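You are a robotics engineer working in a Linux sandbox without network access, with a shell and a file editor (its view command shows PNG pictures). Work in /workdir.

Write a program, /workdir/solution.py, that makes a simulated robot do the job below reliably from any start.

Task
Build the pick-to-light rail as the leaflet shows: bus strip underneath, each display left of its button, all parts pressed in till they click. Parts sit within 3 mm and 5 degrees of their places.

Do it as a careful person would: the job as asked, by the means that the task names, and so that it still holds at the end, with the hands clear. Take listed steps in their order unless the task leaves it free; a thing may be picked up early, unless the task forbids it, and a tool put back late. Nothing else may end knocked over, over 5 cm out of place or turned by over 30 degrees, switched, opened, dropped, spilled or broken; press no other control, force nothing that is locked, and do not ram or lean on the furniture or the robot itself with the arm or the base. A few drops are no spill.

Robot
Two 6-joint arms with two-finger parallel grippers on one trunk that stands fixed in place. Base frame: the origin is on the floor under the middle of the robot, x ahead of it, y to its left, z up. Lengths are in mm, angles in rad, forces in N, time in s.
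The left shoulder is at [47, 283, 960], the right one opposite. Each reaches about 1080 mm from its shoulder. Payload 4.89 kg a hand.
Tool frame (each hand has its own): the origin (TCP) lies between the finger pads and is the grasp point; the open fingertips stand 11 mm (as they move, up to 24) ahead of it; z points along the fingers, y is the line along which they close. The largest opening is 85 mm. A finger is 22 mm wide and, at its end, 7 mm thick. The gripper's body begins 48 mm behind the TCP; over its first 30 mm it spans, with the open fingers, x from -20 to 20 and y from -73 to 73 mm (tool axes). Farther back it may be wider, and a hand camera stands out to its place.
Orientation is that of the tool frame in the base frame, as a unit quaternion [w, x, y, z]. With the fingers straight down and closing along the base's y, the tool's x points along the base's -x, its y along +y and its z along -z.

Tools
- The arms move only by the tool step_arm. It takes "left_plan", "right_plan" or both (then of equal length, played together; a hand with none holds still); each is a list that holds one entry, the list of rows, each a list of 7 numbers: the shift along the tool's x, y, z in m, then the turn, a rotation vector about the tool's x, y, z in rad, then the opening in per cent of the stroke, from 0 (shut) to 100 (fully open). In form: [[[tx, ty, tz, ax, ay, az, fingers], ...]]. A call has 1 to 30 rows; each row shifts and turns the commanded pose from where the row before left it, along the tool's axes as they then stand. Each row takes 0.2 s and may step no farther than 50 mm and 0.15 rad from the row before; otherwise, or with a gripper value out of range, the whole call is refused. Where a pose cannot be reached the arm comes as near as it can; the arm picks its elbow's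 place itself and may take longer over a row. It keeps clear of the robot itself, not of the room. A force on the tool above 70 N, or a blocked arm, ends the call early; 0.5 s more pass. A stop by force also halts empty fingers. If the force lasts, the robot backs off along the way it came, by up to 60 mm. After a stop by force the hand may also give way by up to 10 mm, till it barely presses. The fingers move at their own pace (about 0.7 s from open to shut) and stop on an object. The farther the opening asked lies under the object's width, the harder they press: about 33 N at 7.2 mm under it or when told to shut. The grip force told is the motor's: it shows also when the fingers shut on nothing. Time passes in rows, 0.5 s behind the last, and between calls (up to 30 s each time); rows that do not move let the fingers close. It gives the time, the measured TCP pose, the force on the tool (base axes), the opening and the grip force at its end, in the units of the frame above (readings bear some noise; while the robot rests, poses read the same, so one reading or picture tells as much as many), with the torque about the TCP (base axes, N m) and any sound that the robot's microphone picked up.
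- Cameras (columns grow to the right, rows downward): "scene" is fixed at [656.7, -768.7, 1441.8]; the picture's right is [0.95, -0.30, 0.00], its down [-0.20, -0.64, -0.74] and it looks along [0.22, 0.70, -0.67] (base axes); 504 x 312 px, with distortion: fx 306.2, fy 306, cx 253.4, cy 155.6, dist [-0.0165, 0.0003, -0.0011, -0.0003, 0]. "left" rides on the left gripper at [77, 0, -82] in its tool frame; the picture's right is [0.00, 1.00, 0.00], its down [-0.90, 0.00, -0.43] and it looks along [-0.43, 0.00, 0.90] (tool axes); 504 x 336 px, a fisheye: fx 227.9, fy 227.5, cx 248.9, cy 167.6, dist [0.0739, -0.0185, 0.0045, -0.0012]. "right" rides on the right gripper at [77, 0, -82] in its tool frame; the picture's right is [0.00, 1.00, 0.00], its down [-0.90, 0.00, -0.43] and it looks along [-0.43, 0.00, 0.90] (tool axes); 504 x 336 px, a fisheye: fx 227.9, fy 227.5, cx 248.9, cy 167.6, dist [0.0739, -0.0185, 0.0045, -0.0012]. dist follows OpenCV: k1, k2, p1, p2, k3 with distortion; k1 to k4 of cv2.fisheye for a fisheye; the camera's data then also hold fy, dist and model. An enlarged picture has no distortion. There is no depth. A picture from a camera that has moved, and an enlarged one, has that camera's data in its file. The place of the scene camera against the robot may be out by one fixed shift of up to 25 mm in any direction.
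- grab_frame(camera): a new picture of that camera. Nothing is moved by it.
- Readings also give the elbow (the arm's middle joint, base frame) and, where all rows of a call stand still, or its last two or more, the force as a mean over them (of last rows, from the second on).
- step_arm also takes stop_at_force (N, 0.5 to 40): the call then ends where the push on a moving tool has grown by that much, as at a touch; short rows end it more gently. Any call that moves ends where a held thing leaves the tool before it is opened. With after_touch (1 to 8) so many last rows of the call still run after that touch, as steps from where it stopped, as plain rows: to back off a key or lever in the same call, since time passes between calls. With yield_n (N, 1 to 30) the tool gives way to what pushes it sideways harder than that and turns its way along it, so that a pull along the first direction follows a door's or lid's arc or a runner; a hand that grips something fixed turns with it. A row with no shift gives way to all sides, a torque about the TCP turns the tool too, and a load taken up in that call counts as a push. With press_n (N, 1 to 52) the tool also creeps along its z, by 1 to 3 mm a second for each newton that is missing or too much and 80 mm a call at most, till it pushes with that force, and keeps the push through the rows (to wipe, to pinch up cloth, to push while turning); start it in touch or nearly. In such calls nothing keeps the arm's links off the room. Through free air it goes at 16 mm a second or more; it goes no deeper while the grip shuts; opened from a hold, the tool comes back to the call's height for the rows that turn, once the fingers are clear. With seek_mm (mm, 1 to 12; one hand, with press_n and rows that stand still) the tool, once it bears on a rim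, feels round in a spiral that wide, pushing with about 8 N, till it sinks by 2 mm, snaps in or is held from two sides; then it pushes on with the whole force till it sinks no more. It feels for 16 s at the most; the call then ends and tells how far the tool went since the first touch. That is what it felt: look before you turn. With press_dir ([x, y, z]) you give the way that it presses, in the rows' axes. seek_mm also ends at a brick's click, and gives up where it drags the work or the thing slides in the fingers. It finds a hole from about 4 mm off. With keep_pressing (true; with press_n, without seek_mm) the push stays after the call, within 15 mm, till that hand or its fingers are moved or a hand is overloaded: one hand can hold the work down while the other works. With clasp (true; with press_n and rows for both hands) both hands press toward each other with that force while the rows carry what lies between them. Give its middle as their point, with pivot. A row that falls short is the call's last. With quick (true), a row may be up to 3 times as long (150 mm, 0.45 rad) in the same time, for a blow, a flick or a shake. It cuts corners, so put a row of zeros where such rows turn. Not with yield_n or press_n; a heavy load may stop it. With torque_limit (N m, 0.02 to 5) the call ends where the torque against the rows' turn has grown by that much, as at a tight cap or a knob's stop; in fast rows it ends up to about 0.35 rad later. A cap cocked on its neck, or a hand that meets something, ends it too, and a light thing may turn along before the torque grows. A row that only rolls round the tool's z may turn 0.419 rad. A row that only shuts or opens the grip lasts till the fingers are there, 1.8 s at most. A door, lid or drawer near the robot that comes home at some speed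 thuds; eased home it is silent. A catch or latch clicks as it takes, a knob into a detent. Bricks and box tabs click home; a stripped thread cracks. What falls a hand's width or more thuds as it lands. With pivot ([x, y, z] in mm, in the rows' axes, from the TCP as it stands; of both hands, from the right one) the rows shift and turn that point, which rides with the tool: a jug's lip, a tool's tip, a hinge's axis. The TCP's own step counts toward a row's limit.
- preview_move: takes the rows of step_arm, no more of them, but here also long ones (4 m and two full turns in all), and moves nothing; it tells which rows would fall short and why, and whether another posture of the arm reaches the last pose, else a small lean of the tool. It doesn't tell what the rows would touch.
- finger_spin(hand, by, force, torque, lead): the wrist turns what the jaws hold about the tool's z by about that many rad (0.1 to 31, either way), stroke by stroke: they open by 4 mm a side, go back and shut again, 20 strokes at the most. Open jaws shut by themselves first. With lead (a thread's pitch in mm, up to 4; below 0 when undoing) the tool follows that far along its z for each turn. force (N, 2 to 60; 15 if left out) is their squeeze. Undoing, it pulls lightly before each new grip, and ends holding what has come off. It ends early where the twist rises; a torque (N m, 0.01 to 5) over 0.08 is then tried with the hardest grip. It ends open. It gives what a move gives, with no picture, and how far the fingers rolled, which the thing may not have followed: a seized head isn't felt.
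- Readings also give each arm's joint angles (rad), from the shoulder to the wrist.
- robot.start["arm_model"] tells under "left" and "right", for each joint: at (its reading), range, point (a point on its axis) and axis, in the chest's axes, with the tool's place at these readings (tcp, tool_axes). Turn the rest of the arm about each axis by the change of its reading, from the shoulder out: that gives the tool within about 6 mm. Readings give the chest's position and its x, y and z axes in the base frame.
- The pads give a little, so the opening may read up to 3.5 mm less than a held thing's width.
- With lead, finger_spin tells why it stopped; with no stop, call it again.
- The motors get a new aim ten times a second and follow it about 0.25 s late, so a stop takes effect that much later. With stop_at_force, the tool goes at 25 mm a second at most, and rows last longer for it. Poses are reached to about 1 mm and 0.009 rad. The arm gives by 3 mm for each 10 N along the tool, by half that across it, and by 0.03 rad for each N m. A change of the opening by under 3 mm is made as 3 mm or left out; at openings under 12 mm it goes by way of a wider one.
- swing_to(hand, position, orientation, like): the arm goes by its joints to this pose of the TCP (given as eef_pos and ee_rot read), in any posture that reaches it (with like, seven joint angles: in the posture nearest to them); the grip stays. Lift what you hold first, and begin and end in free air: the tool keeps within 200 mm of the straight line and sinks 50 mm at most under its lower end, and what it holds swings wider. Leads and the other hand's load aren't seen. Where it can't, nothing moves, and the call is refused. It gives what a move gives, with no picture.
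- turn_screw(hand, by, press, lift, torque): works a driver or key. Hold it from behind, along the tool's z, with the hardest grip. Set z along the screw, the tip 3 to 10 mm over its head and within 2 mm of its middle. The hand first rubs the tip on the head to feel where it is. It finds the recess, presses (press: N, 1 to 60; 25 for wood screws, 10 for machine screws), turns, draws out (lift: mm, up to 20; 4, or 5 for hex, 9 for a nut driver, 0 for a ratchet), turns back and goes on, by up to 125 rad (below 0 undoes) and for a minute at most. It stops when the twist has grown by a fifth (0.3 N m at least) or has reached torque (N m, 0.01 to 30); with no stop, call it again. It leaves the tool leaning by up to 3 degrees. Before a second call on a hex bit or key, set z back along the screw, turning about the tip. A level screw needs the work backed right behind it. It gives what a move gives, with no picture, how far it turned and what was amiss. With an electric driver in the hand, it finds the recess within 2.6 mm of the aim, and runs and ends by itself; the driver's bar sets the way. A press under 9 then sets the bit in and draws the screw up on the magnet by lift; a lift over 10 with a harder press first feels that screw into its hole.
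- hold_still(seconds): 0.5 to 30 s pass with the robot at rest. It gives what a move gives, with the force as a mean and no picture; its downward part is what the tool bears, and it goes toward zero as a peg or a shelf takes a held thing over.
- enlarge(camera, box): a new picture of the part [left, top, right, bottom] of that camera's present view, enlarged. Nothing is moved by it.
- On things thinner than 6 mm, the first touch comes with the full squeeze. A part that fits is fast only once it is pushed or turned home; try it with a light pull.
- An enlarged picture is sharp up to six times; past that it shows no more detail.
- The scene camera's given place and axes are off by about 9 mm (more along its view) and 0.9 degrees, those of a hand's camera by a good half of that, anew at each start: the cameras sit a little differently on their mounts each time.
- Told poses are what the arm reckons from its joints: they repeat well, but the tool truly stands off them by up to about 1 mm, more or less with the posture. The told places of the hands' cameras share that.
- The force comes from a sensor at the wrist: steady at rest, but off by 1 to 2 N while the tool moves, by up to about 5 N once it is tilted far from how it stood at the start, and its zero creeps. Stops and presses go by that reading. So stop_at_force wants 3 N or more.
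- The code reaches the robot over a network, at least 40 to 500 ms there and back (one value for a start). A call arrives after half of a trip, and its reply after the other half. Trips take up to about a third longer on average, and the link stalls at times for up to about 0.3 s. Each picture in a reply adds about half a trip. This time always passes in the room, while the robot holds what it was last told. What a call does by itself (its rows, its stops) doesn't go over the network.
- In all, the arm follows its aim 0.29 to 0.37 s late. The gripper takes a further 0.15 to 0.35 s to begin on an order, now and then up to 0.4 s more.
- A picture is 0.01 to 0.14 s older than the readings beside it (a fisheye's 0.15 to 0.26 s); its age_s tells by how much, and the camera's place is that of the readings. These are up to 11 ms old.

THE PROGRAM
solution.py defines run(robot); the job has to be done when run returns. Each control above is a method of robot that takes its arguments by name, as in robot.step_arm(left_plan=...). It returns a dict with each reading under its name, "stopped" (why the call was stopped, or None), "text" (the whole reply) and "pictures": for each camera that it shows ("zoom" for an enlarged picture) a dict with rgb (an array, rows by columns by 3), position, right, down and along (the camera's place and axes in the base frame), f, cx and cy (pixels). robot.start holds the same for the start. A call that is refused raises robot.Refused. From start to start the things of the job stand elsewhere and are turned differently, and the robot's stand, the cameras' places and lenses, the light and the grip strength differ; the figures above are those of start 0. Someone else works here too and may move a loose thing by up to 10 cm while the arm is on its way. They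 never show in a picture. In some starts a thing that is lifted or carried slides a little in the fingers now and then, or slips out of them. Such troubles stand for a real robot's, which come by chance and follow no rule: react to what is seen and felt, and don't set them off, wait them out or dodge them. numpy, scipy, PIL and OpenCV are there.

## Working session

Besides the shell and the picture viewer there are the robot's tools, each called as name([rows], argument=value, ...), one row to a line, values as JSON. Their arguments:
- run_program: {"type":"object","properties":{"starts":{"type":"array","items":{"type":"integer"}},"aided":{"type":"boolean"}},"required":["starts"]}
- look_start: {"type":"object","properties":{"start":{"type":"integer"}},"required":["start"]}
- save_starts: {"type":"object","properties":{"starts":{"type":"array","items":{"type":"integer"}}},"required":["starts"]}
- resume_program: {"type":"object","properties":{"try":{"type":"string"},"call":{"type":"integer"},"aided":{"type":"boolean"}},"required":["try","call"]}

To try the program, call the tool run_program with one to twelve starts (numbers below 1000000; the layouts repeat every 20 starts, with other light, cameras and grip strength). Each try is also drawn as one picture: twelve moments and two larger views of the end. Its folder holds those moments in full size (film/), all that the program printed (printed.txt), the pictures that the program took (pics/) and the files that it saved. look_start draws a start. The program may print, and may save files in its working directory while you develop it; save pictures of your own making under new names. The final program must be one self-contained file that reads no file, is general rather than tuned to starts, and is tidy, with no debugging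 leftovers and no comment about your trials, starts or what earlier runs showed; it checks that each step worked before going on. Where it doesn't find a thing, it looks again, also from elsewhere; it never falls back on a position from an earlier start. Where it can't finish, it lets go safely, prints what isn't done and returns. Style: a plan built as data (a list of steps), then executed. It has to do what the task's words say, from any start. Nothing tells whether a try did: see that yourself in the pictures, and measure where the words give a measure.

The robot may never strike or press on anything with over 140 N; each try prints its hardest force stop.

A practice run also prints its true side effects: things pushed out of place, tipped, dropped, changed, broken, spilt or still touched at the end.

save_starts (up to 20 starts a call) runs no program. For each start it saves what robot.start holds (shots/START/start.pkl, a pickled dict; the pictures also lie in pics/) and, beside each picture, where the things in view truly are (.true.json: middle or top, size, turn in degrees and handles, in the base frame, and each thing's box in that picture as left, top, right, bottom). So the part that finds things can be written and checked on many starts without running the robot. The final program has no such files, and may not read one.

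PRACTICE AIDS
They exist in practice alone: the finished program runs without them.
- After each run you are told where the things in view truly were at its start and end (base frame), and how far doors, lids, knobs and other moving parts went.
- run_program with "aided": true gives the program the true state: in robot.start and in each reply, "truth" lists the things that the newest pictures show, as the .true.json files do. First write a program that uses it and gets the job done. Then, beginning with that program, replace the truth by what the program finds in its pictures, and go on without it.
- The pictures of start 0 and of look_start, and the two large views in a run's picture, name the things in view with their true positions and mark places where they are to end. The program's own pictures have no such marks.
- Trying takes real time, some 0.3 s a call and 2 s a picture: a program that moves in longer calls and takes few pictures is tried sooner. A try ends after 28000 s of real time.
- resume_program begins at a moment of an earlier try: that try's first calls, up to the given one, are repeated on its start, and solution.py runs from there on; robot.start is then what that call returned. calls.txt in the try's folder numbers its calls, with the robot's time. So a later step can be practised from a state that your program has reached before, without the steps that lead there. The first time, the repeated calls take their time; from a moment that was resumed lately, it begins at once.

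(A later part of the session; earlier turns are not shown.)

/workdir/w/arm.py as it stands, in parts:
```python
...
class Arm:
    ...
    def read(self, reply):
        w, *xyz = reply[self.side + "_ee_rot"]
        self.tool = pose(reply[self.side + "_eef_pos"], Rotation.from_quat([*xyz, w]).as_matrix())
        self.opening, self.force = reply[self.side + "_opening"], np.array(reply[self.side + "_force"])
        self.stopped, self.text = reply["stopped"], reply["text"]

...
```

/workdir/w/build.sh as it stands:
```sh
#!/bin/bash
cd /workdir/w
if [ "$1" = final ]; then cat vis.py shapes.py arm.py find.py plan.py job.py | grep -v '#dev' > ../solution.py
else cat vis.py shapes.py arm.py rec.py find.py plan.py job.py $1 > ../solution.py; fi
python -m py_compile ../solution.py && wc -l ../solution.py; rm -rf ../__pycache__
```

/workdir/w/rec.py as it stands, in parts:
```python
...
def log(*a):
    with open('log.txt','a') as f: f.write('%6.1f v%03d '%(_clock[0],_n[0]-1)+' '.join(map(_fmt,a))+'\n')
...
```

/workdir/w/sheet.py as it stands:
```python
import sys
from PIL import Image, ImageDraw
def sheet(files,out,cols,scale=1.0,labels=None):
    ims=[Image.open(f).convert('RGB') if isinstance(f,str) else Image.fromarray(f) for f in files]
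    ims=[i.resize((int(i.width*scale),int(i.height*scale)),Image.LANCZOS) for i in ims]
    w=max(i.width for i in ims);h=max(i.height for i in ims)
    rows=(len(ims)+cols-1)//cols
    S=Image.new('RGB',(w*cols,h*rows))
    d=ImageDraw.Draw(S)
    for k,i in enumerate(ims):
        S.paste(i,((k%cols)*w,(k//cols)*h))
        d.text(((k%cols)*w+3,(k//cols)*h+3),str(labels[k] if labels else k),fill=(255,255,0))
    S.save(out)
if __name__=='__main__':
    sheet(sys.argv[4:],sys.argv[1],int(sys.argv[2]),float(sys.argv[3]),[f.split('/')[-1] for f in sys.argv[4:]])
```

run_program(starts=[3,6], aided=true)

```text
start 3: the program crashed; ended at 26 s after 22 calls; force stops 0; side effects: none; picture: runs/013_start3/film.png
truly, at the start (base frame, mm): light rail channel middle [813.0, 200.0, 749.0], turned -90.0 degrees; bus strip middle [728.0, 145.0, 754.0], turned -87.0 degrees; rail end cap middle [918.0, 160.0, 748.0], turned -170.0 degrees; long display module middle [670.0, -244.0, 751.0], turned 86.0 degrees; narrow blank cover middle [666.0, 527.0, 749.0], turned 121.0 degrees; short display module middle [902.0, 437.0, 751.0], turned -98.0 degrees; wide blank cover middle [944.0, 88.0, 749.0], turned -15.0 degrees; button module middle [651.0, -72.0, 751.0], turned -87.0 degrees; narrow blank cover middle [948.0, 311.0, 749.0], turned -143.0 degrees; short display module middle [936.0, -198.0, 751.0], turned 124.0 degrees; wide blank cover middle [813.0, 599.0, 749.0], turned -125.0 degrees; button module middle [877.0, 344.0, 751.0], turned 6.0 degrees; bay lamp middle [650.0, 203.0, 757.0], turned -11.0 degrees; rail end cap middle [989.0, 530.0, 748.0], turned -179.0 degrees
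truly, at the end (base frame, mm): light rail channel middle [813.0, 200.0, 749.0], turned -90.0 degrees; bus strip middle [728.0, 145.0, 754.0], turned -87.0 degrees; rail end cap middle [918.0, 160.0, 748.0], turned -170.0 degrees; long display module middle [670.0, -244.0, 751.0], turned 86.0 degrees; narrow blank cover middle [666.0, 527.0, 749.0], turned 121.0 degrees; short display module middle [902.0, 437.0, 751.0], turned -98.0 degrees; wide blank cover middle [944.0, 88.0, 749.0], turned -15.0 degrees; button module middle [651.0, -72.0, 751.0], turned -87.0 degrees; narrow blank cover middle [948.0, 311.0, 749.0], turned -143.0 degrees; short display module middle [936.0, -198.0, 751.0], turned 124.0 degrees; wide blank cover middle [813.0, 599.0, 749.0], turned -125.0 degrees; button module middle [877.0, 344.0, 751.0], turned 6.0 degrees; bay lamp middle [650.0, 203.0, 757.0], turned -11.0 degrees; rail end cap middle [989.0, 530.0, 748.0], turned -179.0 degrees; rail layout card middle [1142.0, -18.0, 873.0], turned -93.0 degrees
Traceback (most recent call last):
  File "solution.py", line 1104, in run
    job.fit(slot)
    ~~~~~~~^^^^^^
  File "solution.py", line 1091, in fit
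    held = self.pick(part, move)
  File "solution.py", line 1013, in pick
    self.use(arm)
    ~~~~~~~~^^^^^
  File "solution.py", line 923, in use
    self.park(other)
    ~~~~~~~~~^^^^^^^
  File "solution.py", line 918, in park
    self.travel(arm, home)
    ~~~~~~~~~~~^^^^^^^^^^^
  File "solution.py", line 942, in travel
    way = way[level <= start[2, 3]:] + [goal] * bool(level > goal[2, 3])
          ~~~^^^^^^^^^^^^^^^^^^^^^^^
TypeError: slice indices must be integers or None or have an __index__ method

start 6: the program crashed; ended at 27 s after 22 calls; force stops 0; side effects: none; picture: runs/013_start6/film.png
truly, at the start (base frame, mm): light rail channel middle [812.0, -26.0, 749.0], turned -89.0 degrees; bus strip middle [714.0, 79.0, 754.0], turned -93.0 degrees; rail end cap middle [911.0, 69.0, 748.0], turned 117.0 degrees; long display module middle [964.0, -329.0, 751.0], turned -16.0 degrees; narrow blank cover middle [799.0, 389.0, 749.0], turned 66.0 degrees; short display module middle [964.0, 331.0, 751.0], turned -46.0 degrees; wide blank cover middle [708.0, -191.0, 749.0], turned -17.0 degrees; button module middle [682.0, -361.0, 751.0], turned 141.0 degrees; narrow blank cover middle [884.0, -124.0, 749.0], turned -100.0 degrees; short display module middle [762.0, -347.0, 751.0], turned 52.0 degrees; wide blank cover middle [962.0, 162.0, 749.0], turned 116.0 degrees; button module middle [840.0, 265.0, 751.0], turned 176.0 degrees; bay lamp middle [636.0, 243.0, 757.0], turned -63.0 degrees; rail end cap middle [935.0, 5.0, 748.0], turned -141.0 degrees
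truly, at the end (base frame, mm): light rail channel middle [812.0, -26.0, 749.0], turned -89.0 degrees; bus strip middle [714.0, 79.0, 754.0], turned -93.0 degrees; rail end cap middle [911.0, 69.0, 748.0], turned 117.0 degrees; long display module middle [964.0, -329.0, 751.0], turned -16.0 degrees; narrow blank cover middle [799.0, 389.0, 749.0], turned 66.0 degrees; short display module middle [964.0, 331.0, 751.0], turned -46.0 degrees; wide blank cover middle [708.0, -191.0, 749.0], turned -17.0 degrees; button module middle [682.0, -361.0, 751.0], turned 141.0 degrees; narrow blank cover middle [884.0, -124.0, 749.0], turned -100.0 degrees; short display module middle [762.0, -347.0, 751.0], turned 52.0 degrees; wide blank cover middle [962.0, 162.0, 749.0], turned 116.0 degrees; button module middle [840.0, 265.0, 751.0], turned 176.0 degrees; bay lamp middle [636.0, 243.0, 757.0], turned -63.0 degrees; rail end cap middle [935.0, 5.0, 748.0], turned -141.0 degrees; rail layout card middle [1162.0, -239.0, 873.0], turned -100.0 degrees
Traceback (most recent call last):
  File "solution.py", line 1104, in run
    job.fit(slot)
    ~~~~~~~^^^^^^
  File "solution.py", line 1091, in fit
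    held = self.pick(part, move)
  File "solution.py", line 1013, in pick
    self.use(arm)
    ~~~~~~~~^^^^^
  File "solution.py", line 923, in use
    self.park(other)
    ~~~~~~~~~^^^^^^^
  File "solution.py", line 918, in park
    self.travel(arm, home)
    ~~~~~~~~~~~^^^^^^^^^^^
  File "solution.py", line 942, in travel
    way = way[level <= start[2, 3]:] + [goal] * bool(level > goal[2, 3])
          ~~~^^^^^^^^^^^^^^^^^^^^^^^
TypeError: slice indices must be integers or None or have an __index__ method
```

```bash
cd /workdir/w; sed -i 's/way = way\[level <= start\[2, 3\]:\] + \[goal\] \* bool(level > goal\[2, 3\])/way = way[int(level <= start[2, 3]):] + [goal] * int(level > goal[2, 3])/' job.py; ./build.sh; cat ../runs/013_start3/log.txt | cut -c1-150
```

```text
1106 ../solution.py
  25.9 v013 channel <813.1 200.0 740.0|-90.1 0.0 0.0> 0.91
  25.9 v013 strip <727.8 145.7 740.0|-87.3 -0.0 0.0> 0.84
  25.9 v013 found long display 0.71 <670.2 -245.2 740.0|86.6 0.0 -0.0>
  25.9 v013 found button 0.47 <650.1 -72.3 740.0|93.6 0.0 0.0>
  25.9 v013 found short display 0.63 <936.6 -198.1 740.0|124.0 -0.0 0.0>
  25.9 v013 found short display 0.63 <902.1 437.2 740.0|-97.7 0.0 -0.0>
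  25.9 v013 found lamp 0.56 <649.8 203.6 740.0|-11.3 -0.0 -0.0>
  25.9 v013 found button 0.85 <876.6 343.8 740.0|5.5 0.0 0.0>
  25.9 v013 found wide cover 0.66 <942.8 88.7 740.0|165.0 -0.0 -0.0>
  25.9 v013 found wide cover 0.95 <813.2 599.9 740.0|54.9 0.0 0.0>
  25.9 v013 found cap 0.70 <976.8 529.4 747.5|-178.7 -90.0 0.0>
  25.9 v013 found narrow cover 0.96 <665.6 528.6 740.0|120.7 -0.0 0.0>
  25.9 v013 found cap 0.71 <906.0 158.3 747.5|-169.6 -90.0 0.0>
  25.9 v013 found narrow cover 0.93 <947.0 310.6 740.0|37.1 -0.0 0.0>
  25.9 v013 found cap 0.08 <757.3 -515.4 762.7|-86.5 -0.0 -0.0>
  25.9 v013 found cap 0.07 <909.3 -521.7 762.7|91.4 -0.0 0.0>
  25.9 v013 found long display 0.30 <1166.3 -401.8 781.5|-126.7 -90.0 0.0>
  25.9 v013 move strip 4 left True 40 <725.4 195.6 780.9|2.7 0.0 0.0> <813.1 200.0 743.0|-90.1 0.0 0.0>
```

run_program(starts=[3], aided=true)

```text
start 3: the program ran to its end; ended at 488 s after 259 calls; force stops 0; side effects: none; picture: runs/014_start3/film.png
truly, at the start (base frame, mm): light rail channel middle [813.0, 200.0, 749.0], turned -90.0 degrees; bus strip middle [728.0, 145.0, 754.0], turned -87.0 degrees; rail end cap middle [918.0, 160.0, 748.0], turned -170.0 degrees; long display module middle [670.0, -244.0, 751.0], turned 86.0 degrees; narrow blank cover middle [666.0, 527.0, 749.0], turned 121.0 degrees; short display module middle [902.0, 437.0, 751.0], turned -98.0 degrees; wide blank cover middle [944.0, 88.0, 749.0], turned -15.0 degrees; button module middle [651.0, -72.0, 751.0], turned -87.0 degrees; narrow blank cover middle [948.0, 311.0, 749.0], turned -143.0 degrees; short display module middle [936.0, -198.0, 751.0], turned 124.0 degrees; wide blank cover middle [813.0, 599.0, 749.0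], turned -125.0 degrees; button module middle [877.0, 344.0, 751.0], turned 6.0 degrees; bay lamp middle [650.0, 203.0, 757.0], turned -11.0 degrees; rail end cap middle [989.0, 530.0, 748.0], turned -179.0 degrees
truly, at the end (base frame, mm): light rail channel middle [814.0, 200.0, 749.0], turned -90.0 degrees; bus strip middle [814.0, 199.0, 757.0], turned -90.0 degrees; rail end cap middle [815.0, -36.0, 762.0], turned -90.0 degrees; long display module middle [814.0, 385.0, 761.0], turned -90.0 degrees; narrow blank cover middle [814.0, 155.0, 760.0], turned 90.0 degrees; short display module middle [814.0, 294.0, 761.0], turned -90.0 degrees; wide blank cover middle [814.0, 219.0, 760.0], turned -90.0 degrees; button module middle [815.0, 37.0, 765.0], turned -90.0 degrees; narrow blank cover middle [814.0, 333.0, 761.0], turned -90.0 degrees; short display module middle [815.0, 116.0, 761.0], turned -90.0 degrees; wide blank cover middle [815.0, 71.0, 760.0], turned -90.0 degrees; button module middle [814.0, 185.0, 762.0], turned -91.0 degrees; bay lamp middle [815.0, -5.0, 767.0], turned -90.0 degrees; rail end cap middle [814.0, 436.0, 762.0], turned -90.0 degrees
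```

```bash
cd /workdir/w; grep -A3 -m2 ' press ' ../runs/014_start3/log.txt | cut -c1-900; cat > lg.py <<'E'
import re,sys
t=open(sys.argv[1]+'/log.txt').read()
skip=sys.argv[2].split(',') if len(sys.argv)>2 else []
for l in re.split(r'\n(?= *\d+\.\d v)',t):
    w=l.split()
    if not w or w[2] in skip: continue
    m=re.findall(r'(?:sound|heard|click|thud)[^\n]*',l.split('\n',1)[1]) if '\n' in l.strip() else []
    print(l.split('\n')[0][:230].strip(),*m[:1])
E
python lg.py ../runs/014_start3 found,travel | sed -n 3,40p
```

```text
  65.2 v016 press None [-0.70 1.40 24.40] [0.10 0.70 -2.52 0.20 0.01 0.21] clock: 65.2
left_eef_pos: [808.6, 248.9, 783.2]
left_ee_rot: [0.045, -0.001, 0.999, 0.002]
left_force: [-0.7, 1.4, 24.4]
--
  93.5 v020 press None [-4.40 1.60 23.80] [-0.13 0.61 -0.83 0.08 -0.06 0.08] clock: 93.5
left_eef_pos: [811.6, 385.2, 781.8]
left_ee_rot: [-0.001, 0.707, -0.707, -0.001]
left_force: [-4.4, 1.6, 23.8]
27.5 v013 move strip 4 left True 40 <725.4 195.3 780.9|2.7 0.0 0.0> <813.1 199.7 743.0|-90.1 0.0 -0.0>
49.6 v014 pick strip left 0.65 0.79 [0.96 0.15 -0.08 -0.08 0.01 -0.04]
55.6 v014 gripped 24.80 [0.20 0.10 0.60] [-0.59 -0.44 0.16 -0.22 0.03 -0.06]
57.5 v015 in hand strip 0.76 [-5.26 -0.08 2.80 -0.02 4.93 0.04]
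57.5 v016 rail 0.85 [0.69 -0.07 -0.39 0.06 0.02 -0.10]
59.5 v016 above [0.18 0.12 16.27 0.09 -0.22 0.08]
62.4 v016 touch None [2.40 1.10 0.60] [-0.30 -0.20 -1.12 0.20 0.01 0.21] clock: 62.4
65.2 v016 press None [-0.70 1.40 24.40] [0.10 0.70 -2.52 0.20 0.01 0.21] clock: 65.2
69.0 v017 seated 0.46 [0.86 1.16 -1.51 2.27 -0.98 -1.11]
69.0 v017 move long display 1 left True 54 <670.2 -245.6 773.1|-93.3 0.0 0.0> <813.3 385.7 750.0|-90.1 0.0 -0.0>
73.4 v018 pick long display left 0.90 0.93 [0.66 0.26 -0.96 -0.02 0.03 -0.42]
78.9 v018 gripped 40.10 [1.10 -0.10 0.30] [0.09 -0.08 0.01 -0.06 -0.05 0.13]
86.8 v019 in hand long display 0.88 [-0.58 0.02 -0.14 0.05 0.15 0.07]
86.8 v020 rail 0.79 [0.01 -2.17 -0.37 0.03 0.02 0.04]
88.3 v020 above [0.22 0.07 16.17 0.00 0.02 0.25]
90.8 v020 touch stopped in row 10 (left hand): the force on the tool changed by as much as was asked; the commanded pose now lies on the row's line, as far along as the tool got [0.20 0.30 0.80] [0.23 0.47 5.07 0.00 0.02 0.25] c
93.5 v020 press None [-4.40 1.60 23.80] [-0.13 0.61 -0.83 0.08 -0.06 0.08] clock: 93.5 heard: snap
97.4 v021 seated 0.84 [-0.10 0.44 -0.49 0.03 -0.14 0.03]
97.4 v021 move short display 3 left True 54 <902.1 437.3 773.1|-97.7 0.0 0.0> <813.2 293.7 750.0|-90.1 0.0 -0.0>
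105.3 v022 pick short display left 0.92 0.80 [1.08 0.23 -0.89 -0.01 0.16 -0.28]
111.0 v022 gripped 40.10 [0.70 0.20 0.00] [0.04 0.43 -0.41 -0.24 -0.06 0.19]
113.7 v023 in hand short display 0.98 [0.20 0.01 0.13 -0.03 -0.84 0.24]
113.7 v024 rail 0.87 [0.68 -1.77 -1.25 0.01 0.18 -0.07]
115.3 v024 above [-0.11 0.21 16.55 -0.06 -0.14 -0.07]
117.7 v024 touch stopped in row 9 (left hand): the force on the tool changed by as much as was asked; the commanded pose now lies on the row's line, as far along as the tool got [0.60 0.10 0.60] [-0.27 0.01 5.65 -0.06 -0.14 -0.07
120.4 v024 press None [-6.60 1.40 23.70] [0.05 0.31 -0.25 -0.06 0.02 -0.07] clock: 120.4 heard: snap
124.3 v025 seated 0.82 [0.07 0.36 -0.23 0.25 -0.47 -0.16]
124.3 v025 move short display 8 right True 54 <935.1 -196.0 774.2|-56.1 -10.0 -0.0> <813.0 115.7 750.0|-90.1 0.0 -0.0>
132.4 v026 pick short display right 0.92 0.95 [-0.80 0.02 -0.10 0.00 0.18 0.15]
138.1 v026 gripped 40.10 [-0.20 -0.40 0.60] [0.15 0.02 -0.08 -0.05 -0.18 0.00]
143.8 v027 in hand short display 0.82 [0.26 -0.03 -0.20 -0.28 -0.40 -0.09]
143.8 v028 rail 0.78 [0.21 -1.16 0.28 0.05 -0.02 0.29]
145.5 v028 above [-0.12 0.16 17.02 0.07 -0.02 -0.03]
147.9 v028 touch stopped in row 10 (right hand): the force on the tool changed by as much as was asked; the commanded pose now lies on the row's line, as far along as the tool got [-0.30 0.80 1.10] [-0.73 -0.04 5.52 -0.09 -0.02 -
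150.7 v028 press None [-5.90 -2.70 24.10] [-0.88 0.20 -0.47 0.00 0.23 0.06] clock: 150.7 heard: snap
154.5 v029 seated 0.85 [-1.13 0.01 -0.30 0.00 0.29 0.07]
154.5 v029 move lamp 11 right True 54 <649.8 203.4 773.1|168.5 0.0 0.0> <812.8 -5.3 750.0|89.9 -0.0 0.0>
158.5 v030 pick lamp right 0.73 0.54 [0.39 0.66 -0.19 0.01 0.16 0.47]
```

View /workdir/runs/014_start3/film.png

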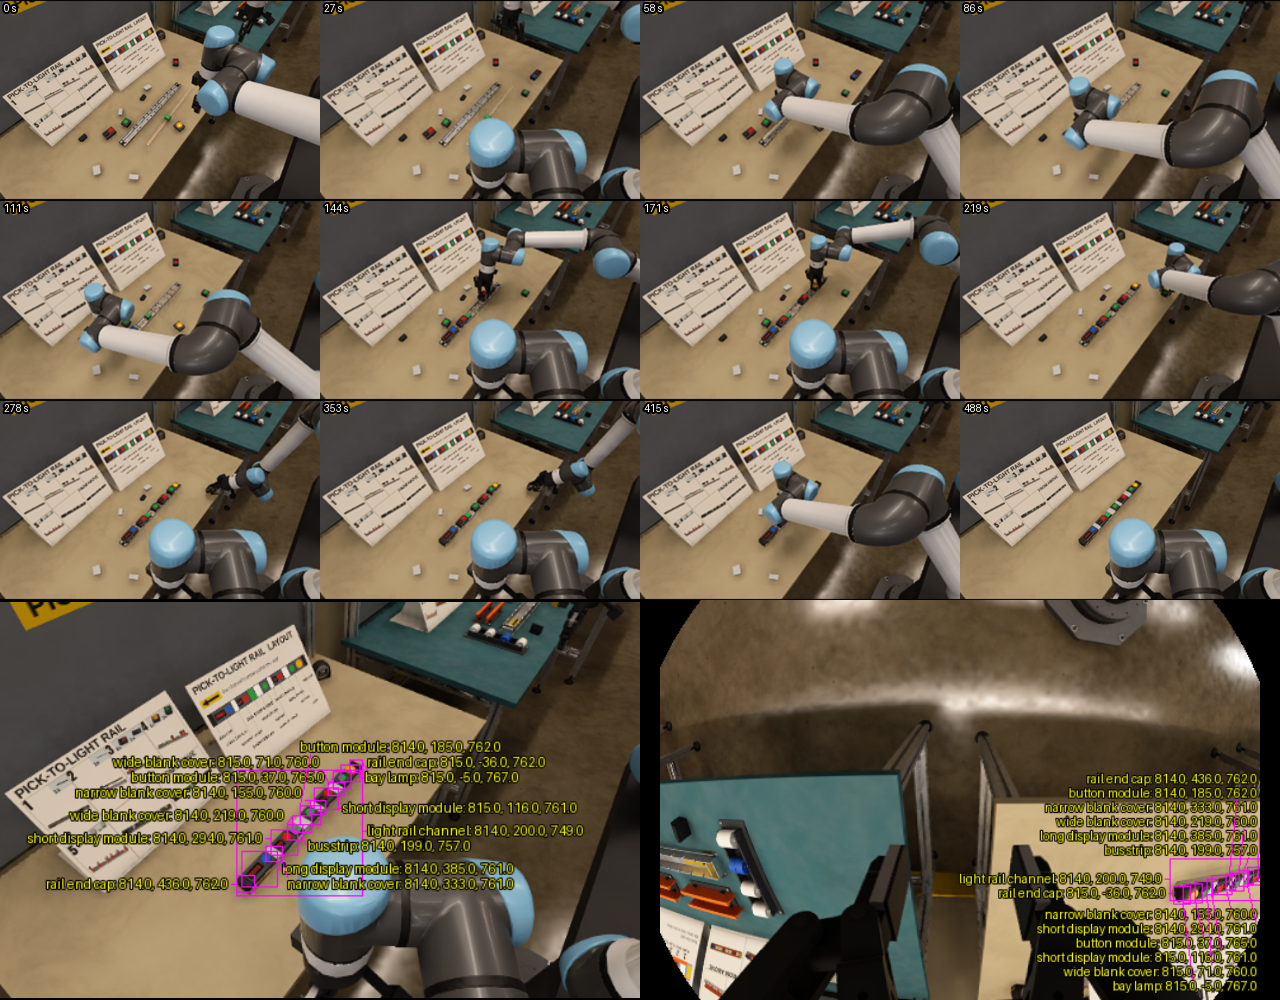

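```bash
cd /workdir/w; python - <<'E'
s=open('lg.py').read()
s=s.replace("print(l.split('\\n')[0][:230].strip(),*m[:1])","l0=re.sub(r'stopped in row \\d+ \\(\\w+ hand\\): the force on the tool changed[^[]*','FORCE ',l.split('\\n')[0]); print(re.sub(r' clock: \\S+','',l0)[:260].strip(),*m[:1])")
open('lg.py','w').write(s)
E
python lg.py ../runs/014_start3 found,travel,gripped,above,move | sed -n '27,$p'; grep -A14 -m1 '93.5 v020 press' ../runs/014_start3/log.txt | cut -c1-200
```

```text
158.5 v030 pick lamp right 0.73 0.54 [0.39 0.66 -0.19 0.01 0.16 0.47]
167.1 v031 in hand lamp 0.88 [0.06 0.08 0.04 -0.01 0.11 -0.10]
167.1 v032 rail 0.82 [0.09 -1.34 0.16 0.00 -0.00 0.35]
171.3 v032 touch FORCE [-0.10 1.20 0.80] [0.14 -0.27 1.00 0.19 0.16 -0.04]
174.0 v032 press None [-7.00 -2.90 23.60] [0.84 -0.07 -0.40 0.03 0.16 -0.04] heard: snap
177.7 v033 seated 0.81 [0.83 -0.07 -0.68 0.14 -0.25 0.00]
185.8 v034 pick button left 0.94 0.87 [0.81 0.55 -1.38 -0.01 0.25 -0.25]
196.2 v035 in hand button 0.97 [0.33 -0.00 -0.38 -0.05 -1.18 0.58]
196.2 v036 rail 0.80 [0.31 -0.88 -0.40 0.16 0.05 0.01]
200.3 v036 touch FORCE [0.70 0.00 1.30] [0.22 0.22 5.32 0.06 -0.19 -0.18]
203.0 v036 press None [-7.20 2.10 23.70] [0.56 0.36 -0.68 -0.02 -0.43 -0.18] heard: snap
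206.9 v037 seated 0.85 [0.66 0.43 -0.83 0.09 0.18 -0.49]
213.9 v038 pick button left 0.90 0.86 [1.19 -0.57 -1.01 -0.02 0.17 -0.53]
221.8 v039 in hand button 0.99 [0.56 0.06 -0.18 -0.04 -1.51 -0.20]
221.8 v040 rail 0.84 [0.08 0.05 -0.45 0.03 0.04 0.04]
225.9 v040 touch FORCE [0.60 0.30 0.80] [-0.23 0.09 5.56 0.13 0.08 -0.28]
228.6 v040 press None [-7.60 4.00 24.40] [0.08 -0.40 2.96 -0.19 0.40 -0.12]
232.4 v041 seated 0.43 [-0.89 0.51 3.28 1.93 -0.71 -0.28]
237.2 v042 pick cap left 0.92 0.60 [-0.97 0.64 1.25 0.56 0.04 0.01]
248.0 v043 in hand cap 0.81 [-0.52 0.09 -0.83 0.01 1.81 0.00]
251.4 v043 set down None [0.08 -0.04 0.37 -0.00 -0.05 0.16]
262.4 v044 pick cap right 0.73 1.00 [0.10 -0.15 1.28 0.08 -0.04 -0.00]
272.7 v045 in hand cap 0.81 [0.33 0.11 0.81 0.11 -1.58 -0.19]
276.1 v045 set down FORCE [-0.24 0.00 0.74 0.15 0.00 -0.24]
286.9 v046 pick cap left 0.84 0.59 [0.58 0.25 -1.05 0.01 -0.10 -0.31]
297.0 v047 in hand cap 0.79 [-1.45 0.03 0.78 -0.12 4.29 0.03]
297.0 v048 rail 0.96 [0.46 -0.89 -0.77 0.02 0.05 0.12]
300.9 v048 touch FORCE [0.40 0.50 -0.30] [-0.37 0.48 5.22 -0.10 0.18 -0.15]
303.7 v048 press None [-8.10 3.30 24.60] [-0.53 0.73 -1.15 0.32 -0.23 -0.01] heard: snap
307.6 v049 seated 0.53 [0.04 0.55 -0.28 0.05 -1.34 -0.12]
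318.1 v050 pick cap left 0.97 0.89 [-0.98 0.03 0.10 -0.63 0.17 -0.00]
327.6 v051 in hand cap 0.96 [-0.56 -0.00 0.14 0.05 0.20 -0.07]
330.9 v051 set down None [-0.81 -0.09 0.73 -0.11 0.12 -0.04]
343.7 v052 pick cap right 0.85 1.00 [0.11 -0.25 2.14 0.05 -0.03 -0.00]
352.9 v053 in hand cap 1.00 [-0.79 0.02 1.92 0.08 -0.64 -0.13]
356.4 v053 set down FORCE [0.41 0.02 0.20 -0.04 0.12 0.06]
368.8 v054 pick cap left 0.73 0.80 [3.52 -0.31 -0.97 0.01 0.14 -0.09]
378.3 v055 in hand cap 0.88 [-2.09 -0.02 0.83 -0.02 4.27 0.02]
378.3 v056 rail 0.79 [0.21 1.54 -0.08 0.00 0.03 -0.20]
383.1 v056 touch FORCE [1.30 -0.30 0.90] [0.75 0.13 0.34 -0.31 0.06 0.17]
385.9 v056 press None [-5.30 1.80 24.50] [1.40 0.49 -1.77 -0.06 -0.02 0.02] heard: snap
389.7 v057 seated 0.63 [0.93 0.49 -0.76 0.22 1.58 0.16]
393.9 v058 pick wide cover left 0.82 0.52 [-1.29 -0.26 -0.70 -0.04 0.16 -0.09]
403.6 v059 in hand wide cover 0.89 [1.00 0.06 2.42 0.15 -2.33 -0.07]
403.6 v060 rail 0.88 [0.94 0.33 -0.60 0.04 0.03 -0.08]
408.1 v060 touch FORCE [0.90 -0.50 1.90] [-0.37 0.21 1.24 -0.01 -0.02 0.17]
410.8 v060 press None [-7.00 0.50 26.30] [-0.38 -0.19 -0.15 -0.01 0.14 0.17] heard: snap
414.7 v061 seated 0.64 [-0.77 -0.35 -0.31 -0.05 0.15 0.18]
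420.5 v062 pick wide cover left 0.91 0.92 [-0.09 -0.59 -0.49 -0.01 -0.17 0.02]
429.9 v063 in hand wide cover 0.83 [0.75 0.05 0.21 0.09 -1.59 0.06]
429.9 v064 rail 0.64 [-1.29 0.89 0.04 -0.04 0.13 -0.03]
433.9 v064 touch FORCE [0.30 0.10 1.00] [-0.86 -0.25 5.98 0.01 0.15 0.19]
436.6 v064 press None [-6.20 -2.00 24.10] [-1.12 -0.81 -0.72 -0.08 0.23 0.19] heard: snap
440.5 v065 seated 0.61 [-0.66 -1.04 -1.44 -0.08 6.23 0.04]
443.7 v066 pick narrow cover left 0.87 0.88 [0.70 -0.52 -0.56 0.02 -0.14 -0.03]
452.6 v067 in hand narrow cover 0.79 [1.14 0.16 -1.06 0.14 -1.64 -0.17]
452.6 v068 rail 0.78 [-0.51 0.71 -0.48 0.04 -0.13 0.03]
455.5 v068 touch FORCE [0.70 -1.10 1.30] [-0.38 -0.46 15.82 -0.29 -0.36 0.12]
458.2 v068 press None [-4.30 -2.70 24.40] [-0.44 -0.00 11.42 -0.37 -0.77 0.28]
462.1 v069 seated 0.57 [0.17 -0.39 0.96 0.19 1.49 0.09]
464.5 v070 pick narrow cover left 0.83 0.84 [-1.00 -0.18 0.22 0.01 -0.11 0.26]
473.7 v071 in hand narrow cover 0.77 [0.98 0.11 0.17 0.03 -1.61 -0.04]
473.7 v072 rail 0.90 [-0.15 1.28 -0.62 0.01 0.14 0.02]
477.4 v072 touch FORCE [0.30 -0.10 1.10] [0.09 -0.00 11.31 0.02 0.10 0.13]
480.1 v072 press None [-5.00 1.90 23.70] [-0.15 0.01 0.31 -0.15 -0.22 -0.03] heard: snap
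483.9 v073 seated 0.60 [0.31 -0.18 -0.80 0.05 3.18 0.07]
  93.5 v020 press None [-4.40 1.60 23.80] [-0.13 0.61 -0.83 0.08 -0.06 0.08] clock: 93.5
left_eef_pos: [811.6, 385.2, 781.8]
left_ee_rot: [-0.001, 0.707, -0.707, -0.001]
left_force: [-4.4, 1.6, 23.8]
left_mean force: [-3.64, 1.59, 18.5]
left_ft_torque: [-0.12, 0.19, 0.02]
left_opening: 40.1
left_finger_force: 30.2
left_joint angles: [-0.131, 0.841, 0.0, 1.326, 2.168, 1.574, 1.44]
left_elbow: [374.9, 455.1, 1243.1]
right_eef_pos: [480.7, -561.0, 1038.9]
right_ee_rot: [0.002, -0.001, 1.0, 0.001]
right_force: [-0.2, 0.2, 0.2]
right_mean force: [-0.35, 0.29, 0.08]
right_ft_torque: [-0.02, -0.05, 0.0]
```

```bash
cd /workdir/w; grep -c heard ../runs/014_start3/log.txt; grep -i 'heard' ../runs/014_start3/log.txt | sort | uniq -c; head -c 600 ../runs/014_start3/calls.txt; R=../runs/014_start3; python sheet.py a.png 4 0.9 $R/o014.jpg $R/o015.jpg $R/o016.jpg $R/o017.jpg $R/o039.jpg $R/o040.jpg $R/o041.jpg $R/o047.jpg $R/o048.jpg $R/o067.jpg $R/o068.jpg $R/o069.jpg
```

```text
10
     10 heard: snap
1 2.7 s step_arm
2 6.2 s step_arm
3 6.3 s enlarge
4 8.8 s enlarge
5 8.9 s enlarge
6 10.8 s step_arm
7 10.9 s enlarge
8 11.0 s enlarge
9 12.9 s step_arm
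10 12.9 s enlarge
11 13.0 s enlarge
12 16.7 s step_arm
13 20.4 s step_arm
14 20.4 s enlarge
15 22.5 s enlarge
16 22.6 s enlarge
17 24.5 s step_arm
18 24.6 s enlarge
19 24.6 s enlarge
20 27.5 s step_arm
21 27.5 s enlarge
22 27.6 s enlarge
23 45.5 s step_arm
24 49.6 s step_arm
25 49.6 s enlarge
26 51.8 s step_arm
27 53.9 s step_arm
28 55.6 s step_arm
29 57.5 s step_arm
30 57.6 s enlarge
31 57.7 s enlarge
32 59.5 s step_arm
33 62.4 s step_arm
34 6
```

View /workdir/w/a.png

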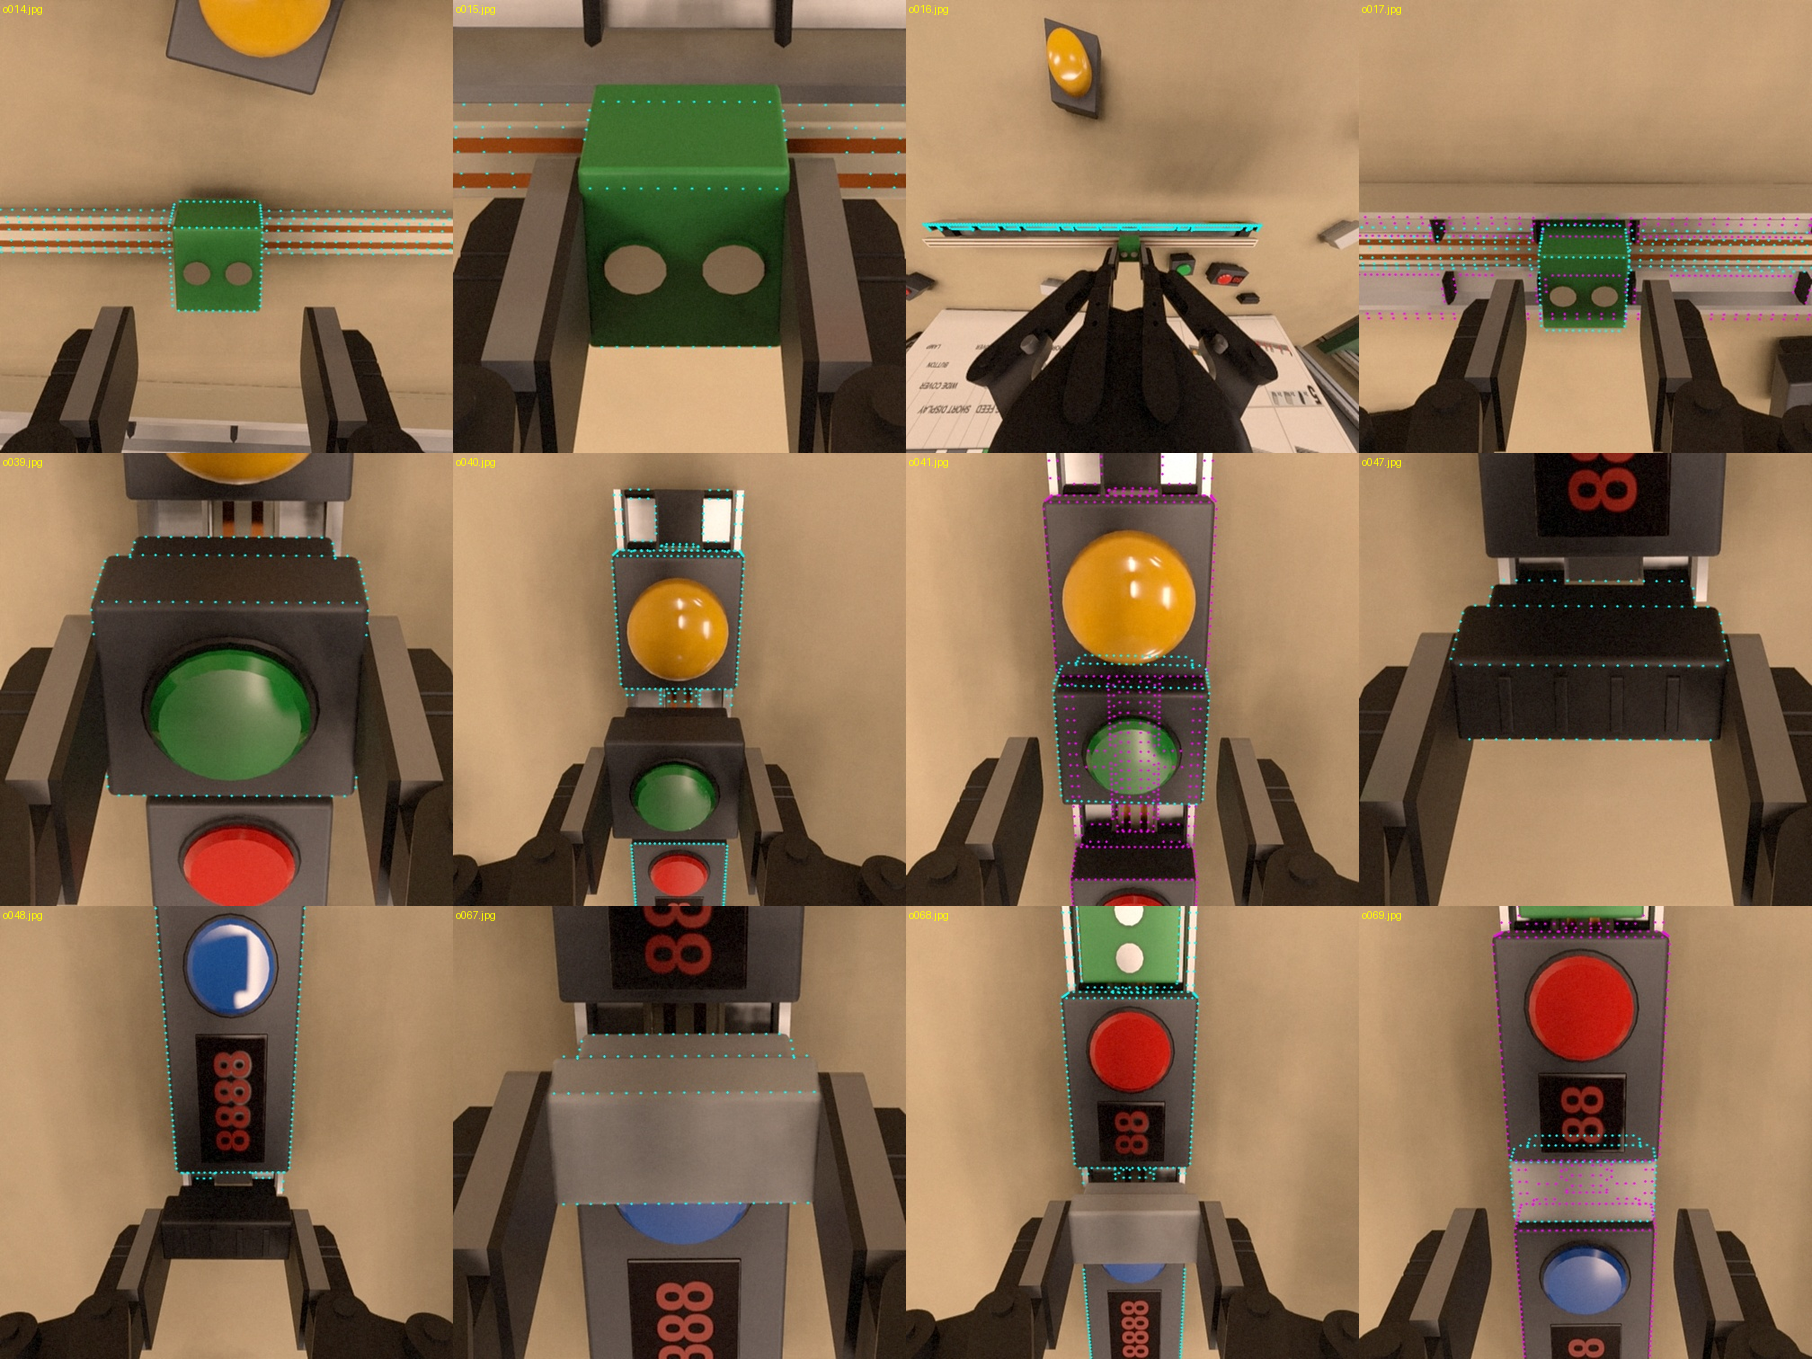

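```bash
cd /workdir/w; grep -E ' (62\.4|65\.2|225\.9|228\.6|455\.5) s' ../runs/014_start3/calls.txt; cat > ../solution.py <<'E'
import numpy as np
def run(robot):
    def st(tag,rows,**k):
        r=robot.step_arm(left_plan=[rows],**k)
        print(tag,r['clock'],r['left_eef_pos'],r['left_force'],r['stopped'],[l for l in r['text'].split('\n') if not l.startswith(('left_','right_','chest','clock'))],[k for k in r if 'hear' in k or 'sound' in k])
    still=[0,0,0,0,0,0,0]
    st('y',[still]*8,press_n=20,yield_n=2)
    st('35',[still]*8,press_n=35,yield_n=2)
    st('50',[still]*8,press_n=50)
    st('up',[[0,0,-.003,0,0,0,0]]*4)
E
```

```text
33 62.4 s step_arm
34 65.2 s step_arm
121 225.9 s step_arm
122 228.6 s step_arm
240 455.5 s step_arm
```

resume_program(try="014_start3", call=33, aided=true)

```text
start 3: the program ran to its end; ended at 71 s after 4 calls; force stops 0; side effects: pl rail is still touched; pl bus is still touched; picture: runs/015_start3/film.png
truly, at the start (base frame, mm): light rail channel middle [813.0, 200.0, 749.0], turned -90.0 degrees; bus strip middle [728.0, 145.0, 754.0], turned -87.0 degrees; rail end cap middle [918.0, 160.0, 748.0], turned -170.0 degrees; long display module middle [670.0, -244.0, 751.0], turned 86.0 degrees; narrow blank cover middle [666.0, 527.0, 749.0], turned 121.0 degrees; short display module middle [902.0, 437.0, 751.0], turned -98.0 degrees; wide blank cover middle [944.0, 88.0, 749.0], turned -15.0 degrees; button module middle [651.0, -72.0, 751.0], turned -87.0 degrees; narrow blank cover middle [948.0, 311.0, 749.0], turned -143.0 degrees; short display module middle [936.0, -198.0, 751.0], turned 124.0 degrees; wide blank cover middle [813.0, 599.0, 749.0], turned -125.0 degrees;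 button module middle [877.0, 344.0, 751.0], turned 6.0 degrees; bay lamp middle [650.0, 203.0, 757.0], turned -11.0 degrees; rail end cap middle [989.0, 530.0, 748.0], turned -179.0 degrees
truly, at the end (base frame, mm): light rail channel middle [811.0, 200.0, 749.0], turned -90.0 degrees; bus strip middle [812.0, 200.0, 757.0], turned -90.0 degrees; rail end cap middle [918.0, 160.0, 748.0], turned -170.0 degrees; long display module middle [670.0, -244.0, 751.0], turned 86.0 degrees; narrow blank cover middle [666.0, 527.0, 749.0], turned 121.0 degrees; short display module middle [902.0, 437.0, 751.0], turned -98.0 degrees; wide blank cover middle [944.0, 88.0, 749.0], turned -15.0 degrees; button module middle [651.0, -72.0, 751.0], turned -87.0 degrees; narrow blank cover middle [948.0, 311.0, 749.0], turned -143.0 degrees; short display module middle [936.0, -198.0, 751.0], turned 124.0 degrees; wide blank cover middle [813.0, 599.0, 749.0], turned -125.0 degrees; button module middle [877.0, 344.0, 751.0], turned 6.0 degrees; bay lamp middle [650.0, 203.0, 757.0], turned -11.0 degrees; rail end cap middle [989.0, 530.0, 748.0], turned -179.0 degrees; leaflet middle [1175.0, 439.0, 873.0], turned -88.0 degrees; rail layout card middle [1142.0, -18.0, 873.0], turned -93.0 degrees
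y 64.7 [809.1, 249.0, 783.9] [-1.7, 1.6, 20.2] None ["left joints allow a turn about the tool's z of: [2.967, -2.967]"] []
35 67.1 [810.9, 249.0, 782.1] [-0.3, 1.2, 32.5] None ["left joints allow a turn about the tool's z of: [2.967, -2.967]"] []
50 69.4 [811.3, 249.3, 780.8] [-4.7, 2.4, 47.7] None ["left joints allow a turn about the tool's z of: [2.967, -2.967]"] []
up 70.9 [811.3, 249.5, 780.9] [1.7, 1.4, 26.7] None ["left joints allow a turn about the tool's z of: [2.967, -2.967]"] []
```

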